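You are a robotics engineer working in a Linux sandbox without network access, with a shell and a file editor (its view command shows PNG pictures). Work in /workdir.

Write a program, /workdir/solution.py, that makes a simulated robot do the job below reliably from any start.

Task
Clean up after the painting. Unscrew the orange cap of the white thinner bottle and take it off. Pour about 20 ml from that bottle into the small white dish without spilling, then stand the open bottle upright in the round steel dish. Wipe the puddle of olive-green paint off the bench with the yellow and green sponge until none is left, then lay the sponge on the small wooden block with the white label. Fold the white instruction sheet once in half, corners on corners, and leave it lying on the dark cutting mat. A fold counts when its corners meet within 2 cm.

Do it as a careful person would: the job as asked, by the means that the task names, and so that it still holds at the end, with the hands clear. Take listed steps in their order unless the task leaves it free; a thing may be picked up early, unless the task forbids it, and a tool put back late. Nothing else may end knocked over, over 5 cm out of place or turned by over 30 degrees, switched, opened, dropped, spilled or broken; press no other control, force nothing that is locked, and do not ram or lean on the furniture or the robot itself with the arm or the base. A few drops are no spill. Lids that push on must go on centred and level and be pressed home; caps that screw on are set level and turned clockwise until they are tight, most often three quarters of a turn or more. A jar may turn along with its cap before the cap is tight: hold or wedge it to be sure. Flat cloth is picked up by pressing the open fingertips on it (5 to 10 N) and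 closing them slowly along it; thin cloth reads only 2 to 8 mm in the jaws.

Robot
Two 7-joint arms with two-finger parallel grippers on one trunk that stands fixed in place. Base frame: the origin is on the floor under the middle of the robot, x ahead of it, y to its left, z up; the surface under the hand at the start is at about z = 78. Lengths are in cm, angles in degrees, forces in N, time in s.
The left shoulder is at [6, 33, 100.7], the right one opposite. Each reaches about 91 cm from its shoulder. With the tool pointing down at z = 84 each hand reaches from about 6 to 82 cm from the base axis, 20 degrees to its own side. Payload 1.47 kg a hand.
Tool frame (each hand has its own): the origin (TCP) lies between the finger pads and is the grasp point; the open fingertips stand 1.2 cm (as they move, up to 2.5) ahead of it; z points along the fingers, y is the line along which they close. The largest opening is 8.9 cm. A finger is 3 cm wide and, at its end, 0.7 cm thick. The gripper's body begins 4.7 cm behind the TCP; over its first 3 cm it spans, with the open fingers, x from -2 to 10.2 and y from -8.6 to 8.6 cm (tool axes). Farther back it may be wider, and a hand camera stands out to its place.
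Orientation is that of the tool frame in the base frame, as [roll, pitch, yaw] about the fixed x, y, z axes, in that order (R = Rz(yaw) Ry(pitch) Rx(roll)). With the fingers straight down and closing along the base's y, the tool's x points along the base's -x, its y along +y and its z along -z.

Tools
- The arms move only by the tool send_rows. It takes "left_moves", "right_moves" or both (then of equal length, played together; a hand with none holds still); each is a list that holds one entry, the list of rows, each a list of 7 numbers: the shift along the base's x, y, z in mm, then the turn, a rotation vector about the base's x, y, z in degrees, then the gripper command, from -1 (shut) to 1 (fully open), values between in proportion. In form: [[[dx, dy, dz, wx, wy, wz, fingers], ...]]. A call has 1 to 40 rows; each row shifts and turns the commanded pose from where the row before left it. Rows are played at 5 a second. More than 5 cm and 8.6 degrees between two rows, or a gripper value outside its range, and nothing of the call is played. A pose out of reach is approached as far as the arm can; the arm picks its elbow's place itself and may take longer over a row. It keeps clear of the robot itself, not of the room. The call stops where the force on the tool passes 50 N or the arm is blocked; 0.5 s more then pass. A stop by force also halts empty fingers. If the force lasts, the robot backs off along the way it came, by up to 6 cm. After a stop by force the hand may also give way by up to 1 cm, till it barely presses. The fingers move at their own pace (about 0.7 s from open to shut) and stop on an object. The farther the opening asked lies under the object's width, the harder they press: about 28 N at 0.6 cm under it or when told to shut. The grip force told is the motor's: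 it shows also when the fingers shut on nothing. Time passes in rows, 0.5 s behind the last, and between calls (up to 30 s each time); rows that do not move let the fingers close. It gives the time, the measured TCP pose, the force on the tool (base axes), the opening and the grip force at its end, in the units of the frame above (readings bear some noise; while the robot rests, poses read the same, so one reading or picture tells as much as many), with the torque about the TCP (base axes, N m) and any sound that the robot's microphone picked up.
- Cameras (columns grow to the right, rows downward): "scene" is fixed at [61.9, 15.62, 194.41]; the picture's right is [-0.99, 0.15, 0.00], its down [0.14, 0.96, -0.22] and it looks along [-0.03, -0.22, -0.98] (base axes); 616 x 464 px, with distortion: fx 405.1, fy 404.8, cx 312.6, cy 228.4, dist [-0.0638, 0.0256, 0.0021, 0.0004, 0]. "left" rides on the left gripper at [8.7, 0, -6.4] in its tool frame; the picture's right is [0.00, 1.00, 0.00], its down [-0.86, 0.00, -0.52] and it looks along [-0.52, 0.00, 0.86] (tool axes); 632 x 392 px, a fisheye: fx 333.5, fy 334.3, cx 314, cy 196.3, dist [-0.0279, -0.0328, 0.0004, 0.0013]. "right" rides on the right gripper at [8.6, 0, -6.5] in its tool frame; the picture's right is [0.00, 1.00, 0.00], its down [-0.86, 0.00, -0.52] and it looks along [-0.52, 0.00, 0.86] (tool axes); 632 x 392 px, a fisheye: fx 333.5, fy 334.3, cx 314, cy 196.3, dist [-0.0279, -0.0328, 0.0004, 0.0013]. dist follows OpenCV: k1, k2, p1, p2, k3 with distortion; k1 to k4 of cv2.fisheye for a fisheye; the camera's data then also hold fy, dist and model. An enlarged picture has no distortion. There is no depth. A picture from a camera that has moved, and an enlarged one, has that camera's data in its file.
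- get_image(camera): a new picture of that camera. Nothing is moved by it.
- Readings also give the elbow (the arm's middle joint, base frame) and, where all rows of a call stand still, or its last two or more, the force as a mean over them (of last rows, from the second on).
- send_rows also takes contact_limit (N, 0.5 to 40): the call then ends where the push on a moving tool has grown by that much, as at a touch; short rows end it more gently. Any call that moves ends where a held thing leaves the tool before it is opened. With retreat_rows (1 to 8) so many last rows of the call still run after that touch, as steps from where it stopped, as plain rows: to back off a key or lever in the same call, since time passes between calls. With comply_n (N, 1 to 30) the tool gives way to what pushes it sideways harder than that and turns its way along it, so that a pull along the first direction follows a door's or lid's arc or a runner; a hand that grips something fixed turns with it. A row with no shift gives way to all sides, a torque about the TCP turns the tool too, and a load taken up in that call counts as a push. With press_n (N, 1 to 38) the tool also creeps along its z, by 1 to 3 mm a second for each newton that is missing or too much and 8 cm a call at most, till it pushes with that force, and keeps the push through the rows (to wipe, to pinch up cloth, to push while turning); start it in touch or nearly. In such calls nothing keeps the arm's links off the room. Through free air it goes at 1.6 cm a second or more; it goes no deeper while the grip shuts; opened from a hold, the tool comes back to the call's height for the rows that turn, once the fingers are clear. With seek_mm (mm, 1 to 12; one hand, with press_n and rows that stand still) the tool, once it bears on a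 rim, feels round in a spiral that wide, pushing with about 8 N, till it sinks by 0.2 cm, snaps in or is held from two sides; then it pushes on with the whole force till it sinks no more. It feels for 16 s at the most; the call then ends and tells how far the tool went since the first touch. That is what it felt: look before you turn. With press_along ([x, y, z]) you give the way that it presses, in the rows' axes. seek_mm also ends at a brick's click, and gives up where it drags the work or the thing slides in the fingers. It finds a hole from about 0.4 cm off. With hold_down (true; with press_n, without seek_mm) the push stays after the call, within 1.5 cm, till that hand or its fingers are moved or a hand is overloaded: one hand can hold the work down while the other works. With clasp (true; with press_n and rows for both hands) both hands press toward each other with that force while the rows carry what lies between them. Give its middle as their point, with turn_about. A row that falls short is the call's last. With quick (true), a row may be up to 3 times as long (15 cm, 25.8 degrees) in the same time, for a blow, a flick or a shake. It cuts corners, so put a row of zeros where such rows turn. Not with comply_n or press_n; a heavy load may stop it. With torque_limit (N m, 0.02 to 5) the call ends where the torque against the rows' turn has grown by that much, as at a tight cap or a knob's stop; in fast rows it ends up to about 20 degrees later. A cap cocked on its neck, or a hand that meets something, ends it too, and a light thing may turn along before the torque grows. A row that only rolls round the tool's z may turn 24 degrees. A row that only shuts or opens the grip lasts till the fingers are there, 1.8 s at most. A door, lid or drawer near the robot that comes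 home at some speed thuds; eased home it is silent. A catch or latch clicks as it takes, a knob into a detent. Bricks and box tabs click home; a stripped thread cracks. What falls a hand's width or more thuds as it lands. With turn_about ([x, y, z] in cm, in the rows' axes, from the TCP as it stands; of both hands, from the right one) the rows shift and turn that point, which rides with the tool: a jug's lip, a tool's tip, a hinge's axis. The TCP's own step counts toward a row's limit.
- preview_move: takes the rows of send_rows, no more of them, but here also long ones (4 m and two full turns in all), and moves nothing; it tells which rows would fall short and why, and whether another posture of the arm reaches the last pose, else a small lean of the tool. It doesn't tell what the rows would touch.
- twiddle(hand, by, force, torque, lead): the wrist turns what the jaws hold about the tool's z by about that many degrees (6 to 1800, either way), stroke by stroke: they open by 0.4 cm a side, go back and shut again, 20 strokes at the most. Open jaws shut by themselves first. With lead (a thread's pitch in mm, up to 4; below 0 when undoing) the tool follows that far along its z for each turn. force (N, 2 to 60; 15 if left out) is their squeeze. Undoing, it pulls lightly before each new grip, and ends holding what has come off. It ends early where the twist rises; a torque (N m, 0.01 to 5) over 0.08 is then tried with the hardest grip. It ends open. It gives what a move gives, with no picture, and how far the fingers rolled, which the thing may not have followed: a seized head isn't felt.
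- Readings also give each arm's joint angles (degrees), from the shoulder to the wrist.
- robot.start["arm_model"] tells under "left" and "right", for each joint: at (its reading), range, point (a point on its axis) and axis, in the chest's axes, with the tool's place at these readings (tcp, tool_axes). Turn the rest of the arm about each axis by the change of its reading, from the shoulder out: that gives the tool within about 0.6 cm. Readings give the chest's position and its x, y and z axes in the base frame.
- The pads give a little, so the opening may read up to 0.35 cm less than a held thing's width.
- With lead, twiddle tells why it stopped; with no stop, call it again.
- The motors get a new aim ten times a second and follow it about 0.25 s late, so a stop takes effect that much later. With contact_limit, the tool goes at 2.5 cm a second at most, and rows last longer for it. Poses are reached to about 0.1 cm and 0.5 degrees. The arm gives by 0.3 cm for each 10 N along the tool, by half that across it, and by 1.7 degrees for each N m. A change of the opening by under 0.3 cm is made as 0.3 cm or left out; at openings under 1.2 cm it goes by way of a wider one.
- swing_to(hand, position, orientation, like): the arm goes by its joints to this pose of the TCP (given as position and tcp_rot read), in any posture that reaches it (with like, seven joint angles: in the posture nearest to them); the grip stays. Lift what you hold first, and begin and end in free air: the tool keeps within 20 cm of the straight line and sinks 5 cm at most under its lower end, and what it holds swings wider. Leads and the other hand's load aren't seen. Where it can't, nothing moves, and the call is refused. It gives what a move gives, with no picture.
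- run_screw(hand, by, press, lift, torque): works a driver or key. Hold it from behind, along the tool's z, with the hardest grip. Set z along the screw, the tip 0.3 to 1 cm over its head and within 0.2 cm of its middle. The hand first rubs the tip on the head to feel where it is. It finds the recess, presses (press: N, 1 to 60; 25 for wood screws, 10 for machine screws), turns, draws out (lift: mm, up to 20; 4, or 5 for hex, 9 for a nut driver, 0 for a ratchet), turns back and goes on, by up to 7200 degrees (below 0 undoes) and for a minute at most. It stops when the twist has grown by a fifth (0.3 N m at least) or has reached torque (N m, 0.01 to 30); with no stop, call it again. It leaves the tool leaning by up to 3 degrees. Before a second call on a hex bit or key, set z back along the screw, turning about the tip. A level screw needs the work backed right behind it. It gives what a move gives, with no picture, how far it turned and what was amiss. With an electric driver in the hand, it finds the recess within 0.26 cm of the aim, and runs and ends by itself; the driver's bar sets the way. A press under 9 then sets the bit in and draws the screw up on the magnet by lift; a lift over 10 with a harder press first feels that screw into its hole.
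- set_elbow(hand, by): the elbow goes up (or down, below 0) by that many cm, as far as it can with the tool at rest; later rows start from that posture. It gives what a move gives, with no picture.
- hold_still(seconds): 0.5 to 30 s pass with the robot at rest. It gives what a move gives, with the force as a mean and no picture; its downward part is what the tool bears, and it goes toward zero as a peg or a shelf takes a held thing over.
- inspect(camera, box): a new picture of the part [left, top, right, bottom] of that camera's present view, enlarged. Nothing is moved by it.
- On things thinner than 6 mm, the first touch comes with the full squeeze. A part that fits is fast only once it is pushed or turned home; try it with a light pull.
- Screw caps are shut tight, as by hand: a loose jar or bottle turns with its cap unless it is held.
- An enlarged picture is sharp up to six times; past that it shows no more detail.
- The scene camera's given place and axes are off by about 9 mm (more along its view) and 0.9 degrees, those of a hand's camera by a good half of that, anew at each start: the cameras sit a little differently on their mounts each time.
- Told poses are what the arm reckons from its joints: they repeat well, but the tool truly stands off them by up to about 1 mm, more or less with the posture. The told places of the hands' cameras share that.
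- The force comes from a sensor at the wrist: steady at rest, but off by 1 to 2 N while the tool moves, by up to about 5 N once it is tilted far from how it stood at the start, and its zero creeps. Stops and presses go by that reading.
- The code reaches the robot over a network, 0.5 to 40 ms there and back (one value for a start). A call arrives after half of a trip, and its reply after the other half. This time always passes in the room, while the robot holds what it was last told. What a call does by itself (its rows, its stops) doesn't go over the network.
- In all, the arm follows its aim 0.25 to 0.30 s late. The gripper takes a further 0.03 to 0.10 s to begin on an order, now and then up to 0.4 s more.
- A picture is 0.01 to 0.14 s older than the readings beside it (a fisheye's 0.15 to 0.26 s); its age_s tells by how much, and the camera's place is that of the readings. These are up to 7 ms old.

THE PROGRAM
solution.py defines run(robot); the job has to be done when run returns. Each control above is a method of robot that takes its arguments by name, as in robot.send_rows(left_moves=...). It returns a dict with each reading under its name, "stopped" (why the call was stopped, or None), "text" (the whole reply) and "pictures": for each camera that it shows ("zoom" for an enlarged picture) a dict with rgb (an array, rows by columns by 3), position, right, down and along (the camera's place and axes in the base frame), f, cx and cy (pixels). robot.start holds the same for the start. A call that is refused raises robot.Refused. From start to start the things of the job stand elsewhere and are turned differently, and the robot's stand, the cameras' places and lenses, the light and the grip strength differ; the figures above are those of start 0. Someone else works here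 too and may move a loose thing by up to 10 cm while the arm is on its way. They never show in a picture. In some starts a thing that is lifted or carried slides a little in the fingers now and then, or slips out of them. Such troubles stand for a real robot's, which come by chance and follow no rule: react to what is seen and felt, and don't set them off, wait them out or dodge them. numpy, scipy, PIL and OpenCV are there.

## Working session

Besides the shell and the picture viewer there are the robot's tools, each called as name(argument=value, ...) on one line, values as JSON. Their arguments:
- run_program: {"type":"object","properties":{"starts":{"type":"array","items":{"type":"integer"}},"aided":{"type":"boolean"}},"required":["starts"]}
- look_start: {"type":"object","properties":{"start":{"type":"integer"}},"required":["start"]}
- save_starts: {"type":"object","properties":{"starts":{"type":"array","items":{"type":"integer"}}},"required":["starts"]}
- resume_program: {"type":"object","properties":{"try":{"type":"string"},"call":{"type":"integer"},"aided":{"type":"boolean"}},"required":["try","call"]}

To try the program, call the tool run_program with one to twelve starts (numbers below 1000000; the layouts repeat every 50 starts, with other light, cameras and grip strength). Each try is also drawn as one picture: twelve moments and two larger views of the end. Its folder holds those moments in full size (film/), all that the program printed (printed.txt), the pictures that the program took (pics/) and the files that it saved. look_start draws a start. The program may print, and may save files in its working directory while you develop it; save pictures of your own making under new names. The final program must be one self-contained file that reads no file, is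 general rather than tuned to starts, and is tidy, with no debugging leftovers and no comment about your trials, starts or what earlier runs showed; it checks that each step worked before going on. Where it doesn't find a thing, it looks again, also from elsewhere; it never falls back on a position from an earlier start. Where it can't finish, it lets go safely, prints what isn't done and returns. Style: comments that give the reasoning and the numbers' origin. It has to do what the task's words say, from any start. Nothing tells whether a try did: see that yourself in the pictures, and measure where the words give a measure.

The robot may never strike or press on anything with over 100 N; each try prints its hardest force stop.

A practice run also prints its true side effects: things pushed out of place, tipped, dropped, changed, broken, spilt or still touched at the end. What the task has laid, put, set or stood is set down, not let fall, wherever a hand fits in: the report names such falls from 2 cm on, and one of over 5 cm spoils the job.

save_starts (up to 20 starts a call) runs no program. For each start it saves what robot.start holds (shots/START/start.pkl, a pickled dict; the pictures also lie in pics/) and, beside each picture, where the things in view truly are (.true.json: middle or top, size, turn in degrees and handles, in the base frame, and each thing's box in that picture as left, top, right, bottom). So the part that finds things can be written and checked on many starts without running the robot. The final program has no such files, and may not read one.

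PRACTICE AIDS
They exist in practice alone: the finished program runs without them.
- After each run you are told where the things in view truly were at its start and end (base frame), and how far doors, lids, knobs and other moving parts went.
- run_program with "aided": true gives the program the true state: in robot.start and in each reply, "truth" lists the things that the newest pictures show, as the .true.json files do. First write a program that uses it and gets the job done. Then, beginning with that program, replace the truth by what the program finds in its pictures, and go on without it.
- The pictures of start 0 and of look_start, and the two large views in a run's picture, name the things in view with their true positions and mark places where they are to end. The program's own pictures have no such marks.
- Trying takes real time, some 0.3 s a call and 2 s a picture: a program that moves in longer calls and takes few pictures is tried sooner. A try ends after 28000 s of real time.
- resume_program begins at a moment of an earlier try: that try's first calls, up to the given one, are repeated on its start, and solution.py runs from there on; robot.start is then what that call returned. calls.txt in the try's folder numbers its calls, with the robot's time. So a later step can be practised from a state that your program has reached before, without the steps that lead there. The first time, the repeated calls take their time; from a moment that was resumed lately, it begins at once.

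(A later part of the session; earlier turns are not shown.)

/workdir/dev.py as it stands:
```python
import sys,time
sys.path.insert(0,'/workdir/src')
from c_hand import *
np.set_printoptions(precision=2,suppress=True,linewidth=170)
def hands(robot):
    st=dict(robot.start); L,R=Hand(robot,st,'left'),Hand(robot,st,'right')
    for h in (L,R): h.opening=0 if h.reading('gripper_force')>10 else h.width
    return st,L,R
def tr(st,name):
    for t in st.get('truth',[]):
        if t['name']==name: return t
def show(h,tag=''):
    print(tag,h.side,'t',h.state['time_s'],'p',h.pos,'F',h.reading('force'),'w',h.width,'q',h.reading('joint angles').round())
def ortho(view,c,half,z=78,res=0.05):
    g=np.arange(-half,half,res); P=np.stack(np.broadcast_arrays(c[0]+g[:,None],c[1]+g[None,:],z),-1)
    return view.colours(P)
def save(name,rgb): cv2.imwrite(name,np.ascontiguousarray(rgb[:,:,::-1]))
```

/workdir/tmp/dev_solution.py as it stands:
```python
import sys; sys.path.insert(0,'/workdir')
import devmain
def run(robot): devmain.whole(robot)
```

```bash
cd /workdir && sed -n 1000,1300p solution.py
```

```text
            raise Trouble("the cap doesn't come off")
        left.opening, left.carrying = 0, True
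        left.shift(3 * Z, step=1)

    def put_cap_aside(self):
        left = self.left

        def cost(points):
            # Far enough to the left to keep the two arms apart.
            return np.linalg.norm(points[..., :2] - [40, 45], axis=-1) + np.where(points[..., 1] > 22, 0, np.inf)

        spot = self.room.free_spot(8, cost)
        rot = self.roomiest(left, at(spot, 80.6), range(-45, 46, 15), 4.5, [])
        left.travel(at(spot, CLEAR + 4), rot)
        if not self.set_down(left, spot, 80.5, 4.5):
            raise Trouble("the cap can't be set down")
        self.room.poses[CAP], self.room.taken[CAP] = at(spot, 0), (0, 0, 1.3, 79.5)
        left.park()

    def see_mouth(self, view=None):
        """Notes how the open bottle sits in the right hand; it can slide in the jaws."""
        right = self.right
        pos, rot = right.pos + right.rot @ self.mouth[0], right.rot @ self.mouth[1]
        found = find_mouth(view or right.zoom(pos, 3), pos, rot)
        if found is None:
            raise Trouble("the bottle's open mouth isn't in sight")
        self.mouth = right.rot.T @ (found[0] - right.pos), right.rot.T @ found[1]

    def holding(self, mouth, way, tilt):
        """The right hand's pose that has the bottle's mouth there, tilted that far toward an azimuth."""
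        tipped = np.degrees(np.arctan2(-self.mouth[1][2, 0], self.mouth[1][0, 0]))
        rot = pointing(way, 90 - tilt - tipped)
        return mouth - rot @ self.mouth[0], rot

    def pouring(self, tilt, lift=0.0, aside=0.0):
        """The pose that pours into the dish at that tilt."""
        right, dish = self.right, at(self.room.poses[DISH], 0)
        # The wrist, 27 cm behind the lip as the hand comes in level, has to stay 35 cm from the shoulder.
        span = apart(dish, right.shoulder)
        way = right.outward(dish) + np.degrees(np.arccos(np.clip((span ** 2 + 27 ** 2 - 35 ** 2) / (54 * span), -1, 1)))
        sin, cos = np.sin(np.radians(tilt)), np.cos(np.radians(tilt))
        # The stream leaves the lip a little forward, so the lip stays 0.4 cm short of the middle.
        lip = dish - 0.4 * heading(way) + aside * heading(way + 90)
        under = self.room.highest(lip - np.outer(range(4, 13), heading(way)), 3, [DISH])
        lip[2] = max(84.0, max(under, 79.8) + 1 + BOTTLE_HEIGHT * cos + 1.2 * sin) + lift
        return self.holding(lip + MOUTH * (Z * sin - heading(way) * cos), way, tilt), way

    def go_to_dish(self):
        """Brings the bottle, still too upright to run, over the dish as it stands now."""
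        right = self.right
        for _ in range(4):
            before = self.room.poses[DISH]
            for aside, lift in (9, 4), (-9, 4), (12, 14), (-12, 14):  # beside it, or the bottle would hide it
                right.travel(*self.pouring(45, lift, aside)[0], step=2.5, turn=5)
                if self.room.refind(DISH, [right.look()]):
                    break
            else:
                raise Trouble("the white dish is no longer where it was")
            if apart(before, self.room.poses[DISH]) < 3:
                break
        right.travel(*self.pouring(45, lift=2)[0], step=2.5, turn=5)

    def pour(self):
        """Tilts the bottle step by step, and reads the level in the dish after each."""
        right = self.right
        self.place_of(DISH)
        self.see_mouth()
        right.travel(MEETING, pointing(APPROACH, 45), turn=5)
        self.go_to_dish()
        tilt, empty, ml = 66.0, None, 0.0
        try:
            while ml < 19.0:
                if tilt > 110:
                    raise Trouble(f"the bottle gave only {ml:.0f} ml")
                tint = self.tilt_to(tilt)
                empty = tint if empty is None else empty
                ml = poured(tint, empty)
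                # Once it runs, a degree gives up to 4.5 ml, and takes some seconds over it.
                tilt += 5 if tilt < 75 else 2 if ml < 3 else np.clip((20 - ml) / 7, 0.4, 1.6)
        finally:
            if right.carrying:
                right.path([self.pouring(t)[0] for t in (tilt - 10, 60, 45)] + [self.pouring(45, lift=6)[0]],
                           step=2, turn=4)

    def tilt_to(self, tilt, wait=2.0):
        """Tilts the bottle over the dish, lets it run, and gives the tint of the dish's wall."""
        right = self.right
        for _ in range(3):
            pose, way = self.pouring(tilt)
            right.move(*pose, step=1.5, turn=2)
            time.sleep(wait)
            view = right.zoom(at(self.room.poses[DISH], DISH.top), 4.8)
            self.see_mouth(view)
            rim = find_rim(view, self.room.poses[DISH])
            if rim is not None and apart(rim, self.room.poses[DISH]) < 0.5:
                self.room.poses[DISH] = at(rim, 0)
                return wall_tint(view, rim, way)
            right.path([self.pouring(60)[0], self.pouring(45, lift=2)[0]], step=2, turn=6)
            self.go_to_dish()
        raise Trouble("the white dish isn't seen under the bottle")

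    def stand_bottle(self):
        """The left hand takes the open bottle by its neck and stands it in the steel dish."""
        left, right = self.left, self.right
        self.place_of(STEEL)
        mouth = MEETING + 6.1 * Z
        right.travel(MEETING, pointing(APPROACH, 45), step=2.5, turn=5)
        right.travel(*self.holding(mouth, APPROACH, 0), turn=5)
        self.see_mouth()
        right.move(*self.holding(mouth, APPROACH, 0), step=1)
        left.opening = 4.5
        left.travel(mouth + 6 * Z, pointing(APPROACH))
        left.move(mouth + Z, step=1.5)  # the fingertips then cover the neck's 1.5 cm
        if not left.hold(0, 2.05):
            raise Trouble("the left hand doesn't get hold of the neck")
        right.release(OPEN)
        right.shift(-7 * heading(APPROACH), step=2)
        right.travel(np.array([42.0, -25.0, 108.0]), pointing(APPROACH))
        right.park()
        z = 79.4 + BOTTLE_HEIGHT + 1  # the dish's floor is raised by 1.4 cm
        for _ in range(4):
            pose = self.room.poses[STEEL]
            camera = left.outward(pose) - 30
            # The hanging bottle hides what is under it, so the dish is first brought under the camera.
            left.travel(at(pose, z + 5) - 8 * heading(camera), pointing(camera), step=2.5, turn=6)
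            seen = self.spot(left, STEEL)
            if apart(seen, pose) > 2:
                continue
            left.move(at(seen, z + 5), step=2)
            if self.set_down(left, seen, z, 5):
                break
        else:
            raise Trouble("the bottle can't be stood in the steel dish")
        self.room.poses[BOTTLE] = at(seen, 0)
        mouth = at(seen, z - 1)
        if find_mouth(left.zoom(mouth, 3.5), mouth, pointing(camera, 90)) is None:
            raise Trouble("the bottle doesn't stand upright in the steel dish")
        left.park()

    # ---- the paint

    def take_sponge(self):
        """Ends with the sponge in the right hand; the left one fetches it if need be."""
        def take(hand):
            # Across its narrow side, squeezed by a quarter: a harder grip pops it out.
            return self.take(hand, SPONGE, 81.3, OPEN, 4.4, 4.6, lambda pose: [pose[2], pose[2] + 180])

        left, right = self.left, self.right
        for _ in range(3):
            if take(right):
                del self.room.poses[SPONGE]
                right.shift(Z * 5.5, step=1.5)
                return
            right.park()
            if not take(left):
                break
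            spot = self.middle_spot(SPONGE, 6.5)
            cameras = [camera for camera in range(0, 360, 15) if abs(wrap(camera - right.outward(spot), 180)) < 91]
            rot = self.roomiest(left, at(spot, 81.3), cameras, OPEN, [SPONGE])
            self.carry(left, spot, rot, 4.0, 5.5, SPONGE)
            if not self.set_down(left, spot, 81.8, OPEN):
                raise Trouble("the sponge can't be set down")
            self.room.poses[SPONGE] = np.r_[spot[:2], azimuth(rot[:, 0])]
            left.park()
        raise Trouble("the sponge is out of reach")

    def paint_left(self, middle):
        """The places where the left camera sees paint, on a grid round the puddle's middle."""
        view = self.left.zoom(middle, 15)
        plan = Plan(view, middle, 13, BENCH, 0.0625)
        redness, warmth, _ = (plan.draw(tint) for tint in view.tints)
        bench = plan.seen.copy()
        sight = plan.points - view.position
        for shape in self.room.poses:  # a thing hides the bench behind it as well
            for z in np.linspace(BENCH, self.room.taken[shape][3], 4):
                bench &= self.room.gaps(shape, view.position + sight * ((z - view.position[2]) / sight[..., 2:])) > 0.6
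        bench &= (plan.points - at(self.room.poses[SHEET], 0)) @ heading(wrap(self.room.poses[SHEET][2], 180)) < -14  # short of the mat
        paint = bench & (redness < np.median(redness[bench]) - 0.075) & (warmth > 0.3)
        paint = ndimage.binary_opening(paint, np.ones((2, 2)))
        return plan.points[::4, ::4], paint.reshape(len(paint) // 4, 4, -1, 4).mean((1, 3))

    def wiping_room(self, grid, camera):
        """Where the sponge's middle may go, with the hand turned that way."""
        points = grid[::2, ::2, None]
        outline = oblong(9.4, 6.6, 0, 0.5)[::3] @ matrix(Z * camera).T
        outline = np.vstack([outline, (outline + np.roll(outline, 1, 0)) / 2])
        hand = hand_points(Z * 3.5, pointing(camera), 4.6)
        room = np.minimum(self.room.clearance(points + outline) - 0.5, self.room.clearance(points + hand) - 1.2)
        room = np.minimum(room, self.room.gaps(SHEET, points + outline).min(-1) - 1.0)
        return cv2.resize(room, grid.shape[1::-1]) > 0

    def wipe(self):
        left, right, room = self.left, self.right, self.room
        if room.puddle is None:
            raise Trouble("no puddle was found")
        middle = room.puddle.mean(0)
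        self.take_sponge()
        aside = at(middle - 17 * Y, 87.5)
        right.rise(87.5)
        right.travel(aside, right.rot, step=2.5)
        left.travel(*vantage(middle, 52, pointing(90, -25)))
        for round_ in range(9):
            grid, paint = self.paint_left(middle)
            if paint.sum() == 0:
                return
            camera, allowed, stops = plan_wipe(paint, {camera: self.wiping_room(grid, camera) for camera in range(-90, 181, 30)})
            if not stops:
                break
            rot = pointing(camera)
            right.travel(aside, rot)
            for stop in stops:
                self.rub(grid[stop], grid[allowed], rot, 2.5 if round_ == 0 else 1.5)
            right.travel(aside, rot, step=2.5)
        raise Trouble(f"about {paint.sum() / 16:.1f} square cm of paint are left")

    def rub(self, spot, allowed, rot, radius):
        """Lands the sponge on the paint, which soaks up the bulk, and then wipes in slow rounds:
        a straight or fast stroke would only push beads of paint ahead of it."""
        right = self.right
        right.path([(at(spot, 87.0), rot), (at(spot, 82.6), rot)], step=2.5)
        if not right.touch(2.5, limit=2):
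            raise Trouble("the sponge doesn't meet the bench")
        wanted = [spot + heading(angle) * radius * min(angle / 270, 1, (720 - angle) / 90) for angle in range(45, 721, 45)]
        way = [allowed[np.argmin(np.linalg.norm(allowed - point, axis=1))] for point in wanted]
        right.path([(at(point, right.pos[2]), rot) for point in way], step=0.7, press_n=4)
        right.move(at(right.pos, 87.0), step=1.5)

    def lay_sponge(self):
        right = self.right
        self.left.park()
        if not right.carrying:
            self.take_sponge()
        z = 81.8 + BLOCK.top - BENCH
        for _ in range(4):
            pose = self.place_of(BLOCK)
            label = at(pose, 0) - 5 * heading(pose[2])
            rot = self.roomiest(right, at(pose, z), [pose[2], pose[2] + 180], OPEN, [BLOCK])
            # The sponge hides what is under it, so the label is first brought under the camera.
            right.rise(88)
            right.travel(at(label - 4 * rot[:, 0], 96), rot, step=2.5, turn=6)
            seen = self.spot(right, BLOCK)
            if apart(seen, pose) > 2 or abs(wrap(seen[2] - pose[2])) > 15:
                continue
            right.move(at(seen, z + 5), step=2)
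            if self.set_down(right, seen, z, OPEN):
                break
        else:
            raise Trouble("the sponge can't be laid on the block")
        view = right.look()
        lying = SPONGE.raised(BLOCK.top - BENCH).matches([view], seen, 4)
        if not lying or lying[0][1] < FOUND or apart(lying[0][0], seen) > 2.5:
            raise Trouble("the sponge doesn't lie on the block")
        self.room.poses[SPONGE], self.room.taken[SPONGE] = lying[0][0], (*ROOM_TAKEN[SPONGE][:3], 83.0)
        right.park()


# ------------------------------------------------------------------- the sheet

LENGTH, WIDTH = 29.7, 21.0  # A4
ATTEMPTS = 4


def steps_down(image, axis):
    """How far the light falls from the 0.3 cm before each cell (0.05 cm) to the 0.3 cm behind it.
    Paper against the mat gives the full 0.5, a printed line much less."""
    return np.clip(ndimage.correlate1d(image, np.r_[np.ones(6), 0, -np.ones(6)] / 6, axis), -0.1, 0.5)


def light_at(view, pose, along, across, turn):
    """The light on a grid round the far end of a sheet at `pose`, the grid turned by `turn`."""
    grid = np.dstack([*np.meshgrid(along, across, indexing="ij"), np.zeros((len(along), len(across)))])
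    return view.sample(view.logs[..., 2], SHEET.placed(pose, grid @ matrix(Z * turn).T + [LENGTH / 2, 0, 78.35]))


def find_end(view, pose):
    """How far ahead the paper's far end lies against the dark mat, up to 4 cm either way from
    where a sheet at `pose` has it, and how it is turned. None if it isn't seen."""
    along, turns = np.arange(-4.5, 4.5, 0.05), np.arange(-9, 9.1, 0.33)
    fronts = np.array([steps_down(light_at(view, pose, along, np.arange(-9, 9, 0.1), turn), 0).mean(1) for turn in turns])
    fronts = ndimage.gaussian_filter(fronts, 2.5)  # the clipped steps have flat tops
    best, row = np.unravel_index(np.argmax(fronts), fronts.shape)
    return (along[row], turns[best]) if fronts.max() > 0.15 else None


def refine_sheet(view, pose):
    """The flat sheet's pose from its far end and the sides there; as it was if they aren't seen."""
    end = find_end(view, pose)
    if end is None:
        return pose
    across = np.arange(-14, 14, 0.05)
    strip = light_at(view, pose, end[0] - np.arange(0.3, 4, 0.1), across, end[1])
    lefts = ndimage.gaussian_filter1d(steps_down(strip, 1).mean(0), 2.5)
    rights = ndimage.gaussian_filter1d(steps_down(strip[:, ::-1], 1).mean(0)[::-1], 2.5)
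    sides = (lefts[:, None] + rights) / 2 * (np.abs(across[:, None] - across - WIDTH - 0.2) < 0.8)
    left, right = np.unravel_index(np.argmax(sides), sides.shape)
    if sides.max() < 0.15:
        return pose
    turn = pose[2] + end[1]
    middle = pose + LENGTH / 2 * heading(pose[2]) + matrix(Z * turn) @ [end[0] - LENGTH / 2, (across[left] + across[right]) / 2, 0]
    return at(middle, turn)
```

```bash
cd /workdir && sed -n 1300,1570p solution.py; cat devmain.py; cat build.py; cat tmp/fl.sh
```

```text
class Fold:
    """Folds the near half of the sheet over onto the far half. A full pinch would crumple it, so
    the left hand only arches it, and the right one goes in under the arch and turns the half over.
    Places on the sheet are: along it from the near edge, left of its middle, up from the bench."""

    def __init__(self, job):
        self.job, self.left, self.right, self.room = job, job.left, job.right, job.room
        self.pose = None

    def offset(self, along, left, up=0.0):
        return matrix(Z * self.pose[2]) @ [along, left, up]

    def place(self, along, left, up=0.0):
        return at(self.pose, BENCH) + self.offset(along - LENGTH / 2, left, up)

    def leaning(self, toward, lean, camera):
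        """The tool leant toward an azimuth of the sheet, its camera that far round from there."""
        return pointing(self.pose[2] + toward + camera, lean, self.pose[2] + toward)

    def tips(self, place, rot, width=0.0):
        """The pose that has the middle of the fingertips at that place."""
        return self.place(*place) - rot[:, 2] * tip_ahead(width), rot

    def find(self):
        """Ends with the left hand close over the sheet, which it has just seen there."""
        left = self.left
        left.opening = OPEN
        for _ in range(4):
            pose = self.job.place_of(SHEET)
            self.pose = np.r_[pose[:2], wrap(pose[2], 180)]
            rot = self.leaning(0, 33, 0)  # the camera then looks straight down
            left.travel(*self.tips((11, 0, 22), rot, OPEN))
            left.move(*self.tips((11, 0, 14), rot, OPEN))
            seen = self.job.spot(left, SHEET)
            if apart(seen, pose) < 1.5 and abs(wrap(seen[2] - pose[2], 180)) < 5:
                self.pose = np.r_[seen[:2], wrap(seen[2], 180)]
                return
        raise Trouble("the sheet doesn't stay in one place")

    def entry(self, toward, lean, side=0.0):
        """The poses of the shut right hand on its way under the near edge. Its fingers lie one on
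        the other at first, 3 cm wide and 1.4 cm thick, and then roll to lie side by side. They go
        in by only 1.5 cm and then rise as the edge does: pushed in further, they would dent it."""
        blade, fork = self.leaning(toward, lean, 90), self.leaning(0, 40, 0)
        lead = 1.5 * np.sin(np.radians(toward))  # coming in aslant, one corner is ahead
        poses = [self.tips((along - abs(lead), side + lead, up), blade)
                 for along, up in ((-1.3, 0.7), (0.8, 0.7), (1.8, 1.3), (2.4, 2.8))]
        roll = turn_of(fork @ blade.T)
        for part in 0.25, 0.5, 0.75, 1:
            place = (2.4 + 0.3 * part - abs(lead) * (1 - part), (side + lead) * (1 - part), 2.8 + 0.9 * part)
            poses.append(self.tips(place, matrix(roll * part) @ blade))
        return poses + [self.tips((4.4, 0, 4.6), fork)]

    def plan(self, asides):
        """How far to draw the sheet back and aside, and how the right hand comes in, so that it
        stays clear of what stands in front. Best is straight on and as flat as the knuckles let it."""
        def merit(choice):
            back, aside, toward, lean = choice
            points = np.vstack([hand_points(pos, rot, 0) for pos, rot in self.entry(toward, lean)])
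            room = self.room.clearance(points - self.offset(back, aside), [SHEET])
            return 2 * min(room, 1.3) - abs(toward) / 40 - (46 - lean) / 12 - abs(back - (self.pose[0] > 68)) / 4 - aside / 8

        choice = max(product((-1, 0, 1), asides, range(-40, 41, 10), (46, 42, 38)), key=merit)
        return choice

    def arch(self, back, aside, opening):
        """The left fingertips press on the sheet, draw it clear of the model parts beside and behind
        it, and close by 1.6 cm. That far from the edge the arch is wide there, and springs back flat."""
        left = self.left
        rot = self.leaning(0, 10, 0)
        left.path([self.tips((11, 0, up), rot, OPEN) for up in (8, 1.5)])
        unloaded = left.reading("moment")
        if not left.touch(3):
            raise Trouble("the left hand doesn't meet the sheet")
        drag = self.offset(-back, -aside)
        left.shift(drag, step=0.5, press_n=3)
        self.pose = self.pose + drag
        self.room.poses[SHEET] = self.pose.copy()
        for _ in range(6):
            # Both fingertips have to bear: the torque tells how far off the middle the force acts.
            left.grip(OPEN, rows=3, press_n=8)
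            axis = left.rot[:, 0]
            off = -100 * (left.reading("moment") - unloaded) @ axis / max(left.reading("force")[2], 1)
            if abs(off) < 1.5:
                break
            left.send([np.r_[0, 0, 0, axis * -0.8 * np.clip(off / 4.8, -1, 1)]], press_n=8)
        left.grip(opening, rows=5, press_n=8)

    def mouth(self, view):
        """Where the near edge stands highest over a finger's width, and how high."""
        sides, ups = np.arange(-4, 4.1, 0.25), np.arange(0.2, 3, 0.05)
        seen = view.sample(white(*view.tints), np.array([[self.place(0.4, side, up) for side in sides] for up in ups]))
        edge = ndimage.minimum_filter1d(seen, 7, 0, origin=-3) > 0.5  # glints on the bench are smaller
        heights = ndimage.median_filter(np.where(edge.any(0), ups[edge.argmax(0)], ups[-1]), 3)
        room = np.minimum(ndimage.minimum_filter1d(heights, 13), 2.2) - 0.05 * np.abs(sides)
        best = 6 + np.argmax(room[6:-6])
        return sides[best], room[best]

    def go_under(self, toward, lean):
        """The shut right fingers go in under the arch, and the left hand lets it down on them.
        Returns the rest of their way in."""
        left, right = self.left, self.right
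        front, blade = self.entry(toward, lean)[0]
        right.opening = 0
        right.travel(front + self.offset(-4, 0, 17), blade)
        right.path([(front + self.offset(-1, 0, 6), blade), (front, blade)], step=2)
        side, height = self.mouth(right.look())
        if height < 1.5:  # their upper edge is 1.2 cm above the bench
            raise Trouble("the sheet doesn't arch")
        poses = self.entry(toward, lean, side)
        right.path(poses[:3], step=0.5)
        left.grip(OPEN, rows=3, press_n=5)
        return poses[3:]

    def press(self, place, rot, opening):
        """The left hand lets go of the sheet, if it holds it, and holds it down at another place."""
        left = self.left
        left.opening = opening
        left.travel(*self.tips(np.add(place, (0, 6, 8)), rot, opening))
        left.move(*self.tips(np.add(place, (0, 0, 2.8)), rot, opening), step=1.5)
        if not left.touch(3.2, limit=4):
            raise Trouble("the left hand doesn't meet the sheet")
        left.shift(-0.4 * Z)  # the arm gives: this brings the force to about 6 N

    def let_go(self, along, left, up):
        self.left.path([(self.left.pos + 2 * Z, self.left.rot), (self.left.pos + self.offset(along, left, up), self.left.rot)], step=2)

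    def lift(self, way_in):
        """With the far half held, the right hand goes on in, spreads its fingers, and turns the
        near half over on them."""
        left, right = self.left, self.right
        self.let_go(4, 2, 8)
        left.move(*self.tips((23, 6, 12), self.leaning(-20, 33, 0), OPEN))
        self.pose = refine_sheet(left.look(), self.pose)
        self.press((26.5, 7.3, 0), self.leaning(-68, 57, 0), 4.5)  # flat and from the side, out of the flap's way
        right.path(way_in[:-1], step=0.7)
        right.path(way_in[-1:], step=0.7)
        view = right.look()
        fingers = right.pos + np.array([[[1.5, side, ahead] for side in (-0.4, -0.2, 0, 0.2, 0.4)] for ahead in (1.2, 1.6, 2.0)]) @ right.rot.T
        covered = view.sample(view.tints[2], fingers).max()
        if covered < -0.7:  # the black fingers themselves are seen
            raise Trouble("the sheet doesn't lie on the right hand")
        fork = self.leaning(0, 40, 0)
        right.opening = OPEN
        right.move(*self.tips((4.9, 0, 4.8), fork, OPEN))
        right.grip(OPEN)
        # An arc round the middle of the sheet, a little too tight, so that the paper creeps up the fingers.
        right.path([self.tips(place, fork, OPEN) for place in ((6.5, 0, 5.3), (8.7, 0, 6.1), (11.3, 0, 7.3), (13.5, 0, 7.9))], step=1)
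        # Back from the parts behind the sheet; beyond x = 67 the hands would also be at full stretch.
        drag = self.offset(-max(self.pose[0] - 67, 1.5), 0)
        shift_both(left, right, drag)
        self.pose = self.pose + drag
        self.room.poses[SHEET] = self.pose.copy()
        self.let_go(0, 12, 7)

    def align(self):
        """Lays the flap's edge on the far edge. White on white can't be measured, so the flap is
        first drawn too far, till its edge shows against the dark mat."""
        right = self.right
        # At this height the fingers' lower edges are 0.6 cm over the mat. The flap springs against
        # them and goes along; any higher it would slip, any lower the whole sheet would go.
        fork, low = self.leaning(0, 40, 0), 1.85
        right.path([self.tips(place, fork, OPEN) for place in ((16.5, 0, 7.7), (18.7, 0, 6.3), (20, 0, 4.5), (20.5, 0, low))], step=1)
        for along in np.arange(24.5, 29.7, 1.25):  # the flap reaches 2 to 7 cm past the fingertips
            right.move(*self.tips((along, 0, low), fork, OPEN), step=1)
            end = find_end(right.look(), self.pose)
            if end is not None and end[0] - abs(np.radians(end[1])) * WIDTH / 2 > 0.6:
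                break
        else:
            raise Trouble("the flap doesn't come over")
        # A flap that lies askew has swung about the fold. Creasing lets out another 0.3 cm of it.
        ahead, turn = end
        right.move(*self.tips((along - ahead - 0.3, -0.17 * turn, low), self.leaning(-turn, 40, 0), OPEN), step=0.5)
        if not right.touch(3):
            raise Trouble("the right hand doesn't meet the flap")

    def crease(self):
        """The left hand pins the flap, and the right one presses the fold flat, spot by spot: a
        stroke along it would drag the paper."""
        right = self.right
        self.press((27.3, 7.5, 0), self.leaning(-60, 40, 90), 0.0)
        right.shift(self.offset(-2, -2, 5), step=1.5)
        thumb = self.leaning(0, 25, 90)
        right.opening = 0
        right.move(*self.tips((17.5, -2, 8), thumb))
        # First 2 cm from the fold, which gathers the loop there, then on the fold itself.
        for along, side in [(17.2, side) for side in (0, 6, -6)] + [(15.8, side) for side in (-9, -6, -3, 0, 3, 6)]:
            high = 5 if along > 17 else 3
            right.path([(right.pos + Z * max(BENCH + 5 - right.pos[2], 0), thumb), self.tips((along + 0.7, side, high), thumb),
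                        self.tips((along, side, 0.9), thumb)], step=1.5)
            right.move(*self.tips((along, side, -0.1), thumb), step=0.5)
        right.shift(3 * Z)
        self.let_go(0, 8, 10)
        right.shift(self.offset(0, -10, 12))

    def mismatch(self):
        """How far apart the corners are, from the folded sheet's outline: a flap that is short,
        long or askew leaves it longer by half as much. None if no folded sheet is seen."""
        left = self.left
        left.opening = OPEN
        left.travel(*vantage(self.place(22, 0), 34, self.leaning(-10, 31, 0)))
        view = left.look()
        far, near = find_end(view, self.pose), find_end(view, at(self.place(LENGTH, 0), self.pose[2] + 180))
        if far is None or near is None:
            return None
        return 2 * abs(far[0] + near[0] + 0.1) + np.radians(abs(far[1] - near[1])) * WIDTH

    def back_out(self):
        """Both hands leave the sheet, which lies down flat again as long as it has no crease."""
        left, right = self.left, self.right
        if right.pos[2] < CLEAR:
            along = (right.pos - self.place(0, 0)) @ heading(self.pose[2])
            right.shift(self.offset(-5, 0, 4) if along < 8 else self.offset(0, 0, 10), step=1.5)
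        left.shift(2 * Z)
        left.rise(CLEAR)
        right.park()

    def run(self):
        left, right = self.left, self.right
        for attempt in range(ATTEMPTS):
            self.find()
            back, aside, toward, lean = self.plan([0] if attempt else [2.5, 4])
            try:
                self.arch(back, aside, 7.3 - 0.2 * attempt)
                self.lift(self.go_under(toward, lean))
                self.align()
                break
            except Trouble as trouble:
                self.back_out()
                if attempt == ATTEMPTS - 1:
                    raise trouble
        for _ in range(2):
            self.crease()
            right.park()
            gap = self.mismatch()
            if gap is not None and gap < 2:
                return left.park()
        raise Trouble("the folded sheet's corners don't meet")


# --------------------------------------------------------------- the whole job

def run(robot):
    job = Job(robot)
    undone = []

    def attempt(what, step, *arguments):
        """Does one step; true if it worked."""
        try:
            step(*arguments)
            return True
        except (Trouble, robot.Refused) as trouble:
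            undone.append(f"{what} ({trouble})")
            return False

    if not attempt("the whole job", job.survey):
        print("Not done:", undone[0])
        return
    if attempt("opening the bottle, and so pouring and standing it in the steel dish", job.despite_slips, job.uncap, CAP):
        attempt("laying the cap aside", job.put_cap_aside)
        attempt("pouring 20 ml into the white dish", job.pour)
        attempt("standing the bottle in the steel dish", job.stand_bottle)
    attempt("clearing the hands", job.clear_hands)
    attempt("wiping up the paint", job.despite_slips, job.wipe, SPONGE)
    attempt("laying the sponge on the block", job.despite_slips, job.lay_sponge, SPONGE)
    attempt("clearing the hands", job.clear_hands)
    attempt("folding the sheet", Fold(job).run)
    attempt("clearing the hands", job.clear_hands)
    print("Not done: " + "; ".join(undone) if undone else "The job is done.")
import sys,os,re,pickle,traceback,contextlib
sys.path.insert(0,'/workdir')
from dev import *
from i_fold import *
def run(robot,plan):
    start=int(re.search(r'start(\d+)',os.getcwd()).group(1)); t0=time.time(); j=Job(robot); last=''
    with open('log.txt','w',buffering=1) as f, contextlib.redirect_stdout(f):
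        try:
            for name in ['survey']+plan.get(start,plan.get(None)).split():
                if name=='fold': Fold(j).run()
                elif name=='fold2':
                    import i_fold; i_fold.ARC=((6,0,3.8),(8.5,0,5.7),(11.3,0,7.3),(14,0,8)); Fold(j).run()
                elif name=='expb':
                    import expb; x=expb.F(j); x.start=start; x.run()
                else: getattr(j,name)()
                last=f"{name} sim {j.left.state['time_s']} real {round(time.time()-t0)}"; print(last)
        except Exception as e:
            traceback.print_exc(file=f); last+=' FAILED '+repr(e)
    pickle.dump(j.log,open('log.pkl','wb')); print(last)
def whole(robot):
    import j_run
    t0=time.time()
    with open('log.txt','w',buffering=1) as f, contextlib.redirect_stdout(f):
        try: j_run.run(robot)
        except Exception as e: traceback.print_exc(file=f); print('CRASH',repr(e))
    j=j_run.run.job; pickle.dump(j.log,open('log.pkl','wb'))
    print(open('log.txt').read().splitlines()[-1],'real',round(time.time()-t0))
import glob,re,sys
HEAD=open('/workdir/src/head.txt').read()
out=HEAD
for f in sorted(glob.glob('/workdir/src/[a-z]_*.py')):
    lines=[l for l in open(f).read().splitlines() if not re.match(r'from [a-z]_\w+ import \*',l) and '#DEV' not in l]
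    out+='\n'.join(lines).strip('\n')+'\n\n\n'
out=re.sub(r'\n{4,}','\n\n\n',out); out=re.sub(r'\n\n\n(    )',r'\n\n\1',out)
open(sys.argv[1] if len(sys.argv)>1 else '/workdir/solution.py','w').write(out.rstrip('\n')+'\n')
#!/bin/bash
# fl.sh RUN [exclude regex]
for d in /workdir/runs/$1_start*; do echo "== $(basename $d)"; grep -v -E "  found |calib|changed by as much|  dab|  press|  end 0|File |^    |Traceback|${2:-zzzz}" $d/log.txt | sed 's/np.float64//g; s/[][,]/ /g; s/\(\.[0-9][0-9]\)[0-9]*/\1/g; s/  */ /g' | cut -c1-150; done
```

```bash
cd /workdir && cp tmp/dev_solution.py solution.py && cat dev.py && grep -n "#DEV" src/*.py | cut -c1-220
```

```text
import sys,time
sys.path.insert(0,'/workdir/src')
from c_hand import *
np.set_printoptions(precision=2,suppress=True,linewidth=170)
def hands(robot):
    st=dict(robot.start); L,R=Hand(robot,st,'left'),Hand(robot,st,'right')
    for h in (L,R): h.opening=0 if h.reading('gripper_force')>10 else h.width
    return st,L,R
def tr(st,name):
    for t in st.get('truth',[]):
        if t['name']==name: return t
def show(h,tag=''):
    print(tag,h.side,'t',h.state['time_s'],'p',h.pos,'F',h.reading('force'),'w',h.width,'q',h.reading('joint angles').round())
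def ortho(view,c,half,z=78,res=0.05):
    g=np.arange(-half,half,res); P=np.stack(np.broadcast_arrays(c[0]+g[:,None],c[1]+g[None,:],z),-1)
    return view.colours(P)
def save(name,rgb): cv2.imwrite(name,np.ascontiguousarray(rgb[:,:,::-1]))
src/b_view.py:60:    def colours(self, points):  #DEV
src/b_view.py:61:        return self.sample(self.rgb, points)  #DEV
src/c_hand.py:28:            print('  SLIP', self.side, reply["stopped"], self.pos, self.state["time_s"])  #DEV
src/c_hand.py:65:                print('  STOP', self.side, stopped[15:110])  #DEV
src/c_hand.py:106:            print('  SHORT', self.side, self.pos - pos, turn_of(rot @ self.rot.T), self.reading("joint angles"))  #DEV
src/c_hand.py:124:        print('  hold', self.side, self.width, self.reading("gripper_force"))  #DEV
src/d_calib.py:93:    print('  calib', len(miss), (miss < 0.2).sum(), np.median(miss).round(3), mounts)  #DEV
src/f_room.py:62:        print('  found', shape.name, pose, [round(s, 2) for _, s in matches])  #DEV
src/g_liquid.py:28:        print('  mouth', fit.x, round(-fit.fun, 2))  #DEV
src/h_job.py:39:        self.log = []  #DEV
src/h_job.py:141:        print('  set down', touched, hand.pos[2] - z)  #DEV
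src/h_job.py:234:            print('  twiddle', why[:80], left.width, left.reading("force"), right.reading("force"))  #DEV
src/h_job.py:315:                print('  tilt', tilt, round(ml, 1), right.state['time_s'])  #DEV
src/h_job.py:318:            print('  settled', poured(self.tilt_to(tilt - 9, 4), empty), poured(self.tilt_to(tilt - 9, 4), empty))  #DEV
src/h_job.py:334:            self.log.append((tilt, way, view.picture, right.mount, right.tone, self.room.poses[DISH], self.mouth, right.pos, right.rot, right.state['time_s']))  #DEV
src/h_job.py:418:        self.log.append(('paint', plan.rgb, redness, warmth, bench))  #DEV
src/h_job.py:445:            print('  paint', round_, round(paint.sum() / 16, 3), right.state['time_s'])  #DEV
src/h_job.py:449:            print('  plan', camera, [grid[stop][:2] for stop in stops])  #DEV
src/h_job.py:494:        print('  lying', lying[:1], seen)  #DEV
src/i_fold.py:29:    print('  end', fronts.max().round(2), along[row].round(2), turns[best].round(2))  #DEV
src/i_fold.py:44:    print('  sides', sides.max().round(2), across[left].round(2), across[right].round(2))  #DEV
src/i_fold.py:75:    def note(self, tag, *hands):  #DEV
src/i_fold.py:76:        truth = [t for t in self.left.state.get('truth', []) if t['name'] == 'instruction sheet']  #DEV
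src/i_fold.py:77:        if 'truth' not in self.left.state: return  #DEV
src/i_fold.py:78:        views = {hand.side: hand.look() for hand in hands}  #DEV
src/i_fold.py:79:        truth = [t for t in self.left.state.get('truth', []) if t['name'] == 'instruction sheet']  #DEV
src/i_fold.py:80:        corners = np.array(truth[0]['own_corners']) if truth else None  #DEV
src/i_fold.py:81:        self.job.log.append((tag, {side: (v.picture, getattr(self, side).mount, v.tone) for side, v in views.items()}, corners,  #DEV
src/i_fold.py:82:                             self.pose.copy(), {h.side: (h.pos, h.rot, h.width, h.reading('elbow')) for h in (self.left, self.right)}))  #DEV
src/i_fold.py:83:        if truth:  #DEV
src/i_fold.py:84:            local = (corners - self.place(0, 0)) @ matrix(Z * self.pose[2])  #DEV
src/i_fold.py:85:            print(' ', tag, local.round(1).tolist(), np.linalg.norm(corners[:2] - corners[:1:-1], axis=1))  #DEV
src/i_fold.py:127:        print('  plan', choice, merit(choice))  #DEV
src/i_fold.py:161:        print('  mouth', heights[::4], sides[best], room[best])  #DEV
src/i_fold.py:173:        self.note('arch', right)  #DEV
src/i_fold.py:190:        print('  press', left.reading('force'), left.reading('elbow'))  #DEV
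src/i_fold.py:208:        print('  covered', covered, view.sample(view.tints[2], fingers).mean())  #DEV
src/i_fold.py:209:        self.note('dived', right)  #DEV
src/i_fold.py:218:        self.note('top', right)  #DEV
src/i_fold.py:234:        self.note('down', right)  #DEV
src/i_fold.py:238:            self.note('laid', right)  #DEV
src/i_fold.py:246:        self.note('final', right)  #DEV
src/i_fold.py:265:            print('  dab', along, side, right.reading('force'))  #DEV
src/i_fold.py:277:        self.note('end', left)  #DEV
src/i_fold.py:304:                print('  RETRY', trouble)  #DEV
src/i_fold.py:312:            print('  mismatch', gap)  #DEV
src/j_run.py:8:    run.job = job  #DEV
src/j_run.py:15:            print('DONE', what, job.left.state['time_s'])  #DEV
src/j_run.py:18:            import traceback; print('FAIL', what, repr(trouble), traceback.format_exc().split('File ')[-2][:150].replace('\n', ' '))  #DEV
```

run_program(starts=[1,9,12,23])

```text
start 1: the program ran to its end; ended at 408 s after 206 calls; force stops 0; side effects: sponge was laid on the spill, not wiped over it; picture: runs/033_start1/film.png
truly, at the start (base frame, cm): thinner bottle middle [42.9, -27.0, 83.8], turned 173.0 degrees; white mixing dish middle [32.6, -21.9, 79.1], turned -138.0 degrees; dish top [45.3, 39.7, 79.4], turned 33.0 degrees; sponge middle [30.8, 33.6, 79.6]; wooden display base middle [33.2, -34.9, 78.9], turned 180.0 degrees; instruction sheet middle [65.7, -2.5, 78.3], its own corners [[50.2, 6.8, 78.0], [51.7, -13.9, 78.0], [81.1, -11.8, 78.3], [79.6, 8.9, 78.4]], 100% lying open; cutting mat top [75.3, -1.2, 78.3], turned -90.0 degrees; thinner cap middle [42.9, -27.0, 89.2], turned 173.0 degrees; timer dial middle [57.5, -38.5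, 82.8], turned to 0.0 degrees (shut 0.0, open 355.0); black computer mouse middle [63.0, -26.9, 80.1], turned -87.0 degrees; kitchen timer middle [57.5, -38.5, 79.7], turned -90.0 degrees; left mouse button middle [65.3, -25.0, 81.0], turned to -0.0 degrees (shut 0.0, open 2.0); right mouse button middle [65.6, -28.5, 81.0], turned to -0.0 degrees (shut 0.0, open 2.0); steel parts dish middle [45.3, 39.7, 80.1], turned 33.0 degrees; narrow sprue middle [69.8, 20.7, 78.7], turned -90.0 degrees
truly, at the end (base frame, cm): thinner bottle middle [45.0, 39.8, 85.2], turned 124.0 degrees; white mixing dish middle [32.6, -21.9, 79.1], turned -138.0 degrees; dish top [45.3, 39.7, 79.4], turned 33.0 degrees; sponge middle [35.0, 20.6, 79.6]; wooden display base middle [33.2, -34.9, 78.9], turned 180.0 degrees; instruction sheet middle [71.9, -4.5, 78.5], its own corners [[78.2, 6.3, 78.5], [79.9, -14.3, 78.9], [80.1, -14.2, 78.3], [78.2, 6.5, 78.4]], 52% lying open; cutting mat top [75.3, -1.2, 78.3], turned -90.0 degrees; thinner cap middle [35.6, 52.0, 78.7], turned 25.0 degrees; steel parts dish middle [45.3, 39.7, 80.1], turned 33.0 degrees; timer dial middle [57.5, -38.5, 82.8], turned to 0.0 degrees (shut 0.0, open 355.0); wooden stirrer middle [55.7, 55.5, 78.1], turned -88.0 degrees; kitchen timer middle [57.5, -38.5, 79.7], turned -90.0 degrees; yellow paint brush middle [59.2, 54.0, 78.2], turned -96.0 degrees; pencil middle [60.0, -62.5, 78.4], turned -2.0 degrees; tweezer leg middle [53.7, -70.9, 78.4], turned to -0.0 degrees (shut 0.0, open 6.0); steel tweezers middle [54.3, -71.7, 78.4], turned -90.0 degrees
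truly, parts that move: timer dial turns from 0 (shut) to 355 (open) degrees: 0 at the start, 0 to 0 on the way, 0 at the end; left mouse button turns from 0 (shut) to 2 (open) degrees: -0 at the start, -0 to -0 on the way, -0 at the end; right mouse button turns from 0 (shut) to 2 (open) degrees: -0 at the start, -0 to -0 on the way, -0 at the end; lamp head turns from -25 (shut) to 45 (open) degrees: 0 at the start, 0 to 0 on the way, 0 at the end; scroll wheel turns from 0 (shut) to 360 (open) degrees: 0 at the start, 0 to 0 on the way, 0 at the end; tweezer leg turns from 0 (shut) to 6 (open) degrees: -0 at the start, -0 to -0 on the way, -0 at the end; nipper handle turns from 0 (shut) to 18 (open) degrees: -0 at the start, -0 to -0 on the way, -0 at the end
Not done: wiping up the paint (the right hand can't get to [35. 20. 98.]); laying the sponge on the block (the right hand can't get to [35. 20. 98.]) real 1319

start 9: the program ran to its end; ended at 499 s after 239 calls; force stops 0; side effects: none; picture: runs/033_start9/film.png
truly, at the start (base frame, cm): thinner bottle middle [46.7, -39.6, 83.8], turned -74.0 degrees; white mixing dish middle [47.3, -19.6, 79.1], turned 164.0 degrees; dish top [37.8, 14.2, 79.4], turned -175.0 degrees; sponge middle [25.4, 32.1, 79.6]; wooden display base middle [28.9, -46.2, 78.9], turned -73.0 degrees; instruction sheet middle [65.7, -2.5, 78.3], its own corners [[50.2, 6.8, 78.0], [51.7, -13.9, 78.0], [81.1, -11.8, 78.3], [79.6, 8.9, 78.4]], 100% lying open; cutting mat top [75.3, -1.2, 78.3], turned -90.0 degrees; thinner cap middle [46.7, -39.6, 89.2], turned -74.0 degrees; steel parts dish middle [37.8, 14.2, 80.1], turned -175.0 degrees; timer dial middle [57.5, -38.5, 82.8], turned to 0.0 degrees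 (shut 0.0, open 355.0); kitchen timer middle [57.5, -38.5, 79.7], turned -90.0 degrees; right mouse button middle [65.6, -28.5, 81.0], turned to -0.0 degrees (shut 0.0, open 2.0); pencil middle [60.0, -62.5, 78.4], turned -2.0 degrees; black computer mouse middle [63.0, -26.9, 80.1], turned -87.0 degrees; left mouse button middle [65.3, -25.0, 81.0], turned to -0.0 degrees (shut 0.0, open 2.0); curved black tubing middle [65.0, 13.8, 78.4]
truly, at the end (base frame, cm): thinner bottle middle [39.0, 12.4, 85.2], turned -88.0 degrees; white mixing dish middle [47.3, -19.6, 79.1], turned 164.0 degrees; dish top [37.8, 14.2, 79.4], turned -175.0 degrees; sponge middle [29.0, -46.2, 81.3]; wooden display base middle [28.9, -46.2, 78.9], turned -73.0 degrees; instruction sheet middle [72.0, -4.7, 78.7], its own corners [[78.1, 6.2, 78.7], [79.9, -14.5, 78.7], [80.2, -14.3, 78.3], [78.2, 6.4, 78.4]], 52% lying open; cutting mat top [75.3, -1.2, 78.3], turned -90.0 degrees; thinner cap middle [39.8, 44.6, 78.7], turned 151.0 degrees; timer dial middle [57.5, -38.5, 82.8], turned to 0.0 degrees (shut 0.0, open 355.0); wooden stirrer middle [55.7, 55.5, 78.1], turned -88.0 degrees; kitchen timer middle [57.5, -38.5, 79.7], turned -90.0 degrees; yellow paint brush middle [59.2, 54.0, 78.2], turned -96.0 degrees; pencil middle [60.0, -62.5, 78.4], turned -2.0 degrees; tweezer leg middle [53.7, -70.9, 78.4], turned to -0.0 degrees (shut 0.0, open 6.0); steel tweezers middle [54.3, -71.7, 78.4], turned -90.0 degrees; lamp head middle [74.0, 41.8, 117.3], turned to 0.0 degrees (shut -25.0, open 45.0)
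truly, parts that move: timer dial turns from 0 (shut) to 355 (open) degrees: 0 at the start, 0 to 0 on the way, 0 at the end; right mouse button turns from 0 (shut) to 2 (open) degrees: -0 at the start, -0 to -0 on the way, -0 at the end; left mouse button turns from 0 (shut) to 2 (open) degrees: -0 at the start, -0 to -0 on the way, -0 at the end; tweezer leg turns from 0 (shut) to 6 (open) degrees: -0 at the start, -0 to -0 on the way, -0 at the end; lamp head turns from -25 (shut) to 45 (open) degrees: 0 at the start, 0 to 0 on the way, 0 at the end; scroll wheel turns from 0 (shut) to 360 (open) degrees: 0 at the start, 0 to 0 on the way, 0 at the end; nipper handle turns from 0 (shut) to 18 (open) degrees: -0 at the start, -0 to -0 on the way, -0 at the end
The job is done. real 1543

start 12: the program ran to its end; ended at 508 s after 264 calls; force stops 0; side effects: sponge was laid on the spill, not wiped over it; picture: runs/033_start12/film.png
truly, at the start (base frame, cm): thinner bottle middle [46.4, -40.6, 83.8], turned 5.0 degrees; white mixing dish middle [33.2, 1.7, 79.1], turned 176.0 degrees; dish top [53.2, 31.1, 79.4], turned 102.0 degrees; sponge middle [37.4, 23.2, 79.6]; wooden display base middle [35.9, -17.9, 78.9], turned -64.0 degrees; instruction sheet middle [70.7, -2.5, 78.3], its own corners [[55.2, 6.8, 78.0], [56.7, -13.9, 78.0], [86.1, -11.8, 78.3], [84.6, 8.9, 78.4]], 100% lying open; cutting mat top [80.3, -1.2, 78.3], turned -90.0 degrees; thinner cap middle [46.4, -40.6, 89.2], turned 5.0 degrees; timer dial middle [62.5, -38.5, 82.8], turned to 0.0 degrees (shut 0.0, open 355.0); kitchen timer middle [62.5, -38.5, 79.7], turned -90.0 degrees; black computer mouse middle [68.0, -26.9, 80.1], turned -87.0 degrees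; left mouse button middle [70.3, -25.0, 81.0], turned to -0.0 degrees (shut 0.0, open 2.0); right mouse button middle [70.6, -28.5, 81.0], turned to -0.0 degrees (shut 0.0, open 2.0); steel parts dish middle [53.2, 31.1, 80.1], turned 102.0 degrees
truly, at the end (base frame, cm): thinner bottle middle [52.4, 30.9, 85.2], turned -30.0 degrees; white mixing dish middle [33.2, 1.7, 79.1], turned 176.0 degrees; dish top [53.2, 31.1, 79.4], turned 102.0 degrees; sponge middle [37.4, 23.2, 79.6]; wooden display base middle [35.9, -17.9, 78.9], turned -64.0 degrees; instruction sheet middle [73.8, -4.8, 78.5], its own corners [[77.8, 6.0, 78.9], [80.1, -14.7, 78.8], [84.0, -13.7, 78.3], [81.0, 6.9, 78.4]], 58% lying open; cutting mat top [80.3, -1.2, 78.3], turned -90.0 degrees; thinner cap middle [40.0, 44.9, 78.7], turned -129.0 degrees; steel parts dish middle [53.2, 31.1, 80.1], turned 102.0 degrees; timer dial middle [62.5, -38.5, 82.8], turned to 0.0 degrees (shut 0.0, open 355.0); wooden stirrer middle [60.7, 55.5, 78.1], turned -88.0 degrees; kitchen timer middle [62.5, -38.5, 79.7], turned -90.0 degrees; yellow paint brush middle [64.2, 54.0, 78.2], turned -96.0 degrees; tweezer leg middle [58.7, -70.9, 78.4], turned to -0.0 degrees (shut 0.0, open 6.0); steel tweezers middle [59.3, -71.7, 78.4], turned -90.0 degrees; pencil middle [65.0, -62.5, 78.4], turned -2.0 degrees
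truly, parts that move: timer dial turns from 0 (shut) to 355 (open) degrees: 0 at the start, 0 to 0 on the way, 0 at the end; left mouse button turns from 0 (shut) to 2 (open) degrees: -0 at the start, -0 to -0 on the way, -0 at the end; right mouse button turns from 0 (shut) to 2 (open) degrees: -0 at the start, -0 to -0 on the way, -0 at the end; lamp head turns from -25 (shut) to 45 (open) degrees: 0 at the start, 0 to 0 on the way, 0 at the end; scroll wheel turns from 0 (shut) to 360 (open) degrees: 0 at the start, 0 to 0 on the way, 0 at the end; tweezer leg turns from 0 (shut) to 6 (open) degrees: -0 at the start, -0 to -0 on the way, -0 at the end
Not done: wiping up the paint (the right hand can't get to [37. 23. 98.]); laying the sponge on the block (the right hand can't get to [37. 23. 98.]); folding the sheet (the folded sheet's corners don't meet) real 1675

start 23: the program ran to its end; ended at 374 s after 192 calls; force stops 0; side effects: sponge was laid on the spill, not wiped over it; picture: runs/033_start23/film.png
truly, at the start (base frame, cm): thinner bottle middle [47.0, -38.7, 83.8], turned 4.0 degrees; white mixing dish middle [42.1, -4.1, 79.1], turned 78.0 degrees; dish top [48.2, 22.0, 79.4], turned 114.0 degrees; sponge middle [27.4, 36.1, 79.6]; wooden display base middle [29.0, -30.9, 78.9], turned 9.0 degrees; instruction sheet middle [65.7, 2.5, 78.3], its own corners [[50.2, 11.8, 78.0], [51.7, -8.9, 78.0], [81.1, -6.8, 78.3], [79.6, 13.9, 78.4]], 100% lying open; cutting mat top [75.3, 3.8, 78.3], turned -90.0 degrees; thinner cap middle [47.0, -38.7, 89.2], turned 4.0 degrees; timer dial middle [57.5, -33.5, 82.8], turned to 0.0 degrees (shut 0.0, open 355.0); kitchen timer middle [57.5, -33.5, 79.7], turned -90.0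 degrees; black computer mouse middle [63.0, -21.9, 80.1], turned -87.0 degrees; right mouse button middle [65.6, -23.5, 81.0], turned to -0.0 degrees (shut 0.0, open 2.0); left mouse button middle [65.3, -20.0, 81.0], turned to -0.0 degrees (shut 0.0, open 2.0); nipper handle middle [75.9, -21.9, 78.7], turned to -0.0 degrees (shut 0.0, open 18.0); steel parts dish middle [48.2, 22.0, 80.1], turned 114.0 degrees; blue sprue nippers middle [75.9, -18.1, 78.7], turned -90.0 degrees
truly, at the end (base frame, cm): thinner bottle middle [47.7, 22.1, 85.2], turned -40.0 degrees; white mixing dish middle [42.1, -4.1, 79.1], turned 78.0 degrees; dish top [48.2, 22.0, 79.4], turned 114.0 degrees; sponge middle [31.6, 22.5, 79.6]; wooden display base middle [29.0, -30.9, 78.9], turned 9.0 degrees; instruction sheet middle [69.7, -1.8, 78.5], its own corners [[53.9, 6.8, 78.0], [56.3, -13.8, 78.3], [85.5, -10.4, 78.4], [83.1, 10.3, 78.4]], 100% lying open; cutting mat top [75.3, 3.8, 78.3], turned -90.0 degrees; thinner cap middle [39.7, 45.4, 78.7], turned -130.0 degrees; timer dial middle [57.5, -33.5, 82.8], turned to 0.0 degrees (shut 0.0, open 355.0); tweezer leg middle [53.7, -65.9, 78.4], turned to -0.0 degrees (shut 0.0, open 6.0); steel tweezers middle [54.3, -66.7, 78.4], turned -90.0 degrees; pencil middle [60.0, -57.5, 78.4], turned -2.0 degrees; yellow paint brush middle [59.2, 59.0, 78.2], turned -96.0 degrees; kitchen timer middle [57.5, -33.5, 79.7], turned -90.0 degrees; steel parts dish middle [48.2, 22.0, 80.1], turned 114.0 degrees
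truly, parts that move: timer dial turns from 0 (shut) to 355 (open) degrees: 0 at the start, 0 to 0 on the way, 0 at the end; right mouse button turns from 0 (shut) to 2 (open) degrees: -0 at the start, -0 to -0 on the way, -0 at the end; left mouse button turns from 0 (shut) to 2 (open) degrees: -0 at the start, -0 to -0 on the way, -0 at the end; nipper handle turns from 0 (shut) to 18 (open) degrees: -0 at the start, -0 to -0 on the way, -0 at the end; scroll wheel turns from 0 (shut) to 360 (open) degrees: 0 at the start, 0 to 0 on the way, 0 at the end; tweezer leg turns from 0 (shut) to 6 (open) degrees: -0 at the start, -0 to -0 on the way, -0 at the end
Not done: wiping up the paint (the right hand can't get to [32. 22. 98.]); laying the sponge on the block (the right hand can't get to [32. 22. 98.]); folding the sheet (the right hand can't get to [47. -3. 98.]) real 1190
```

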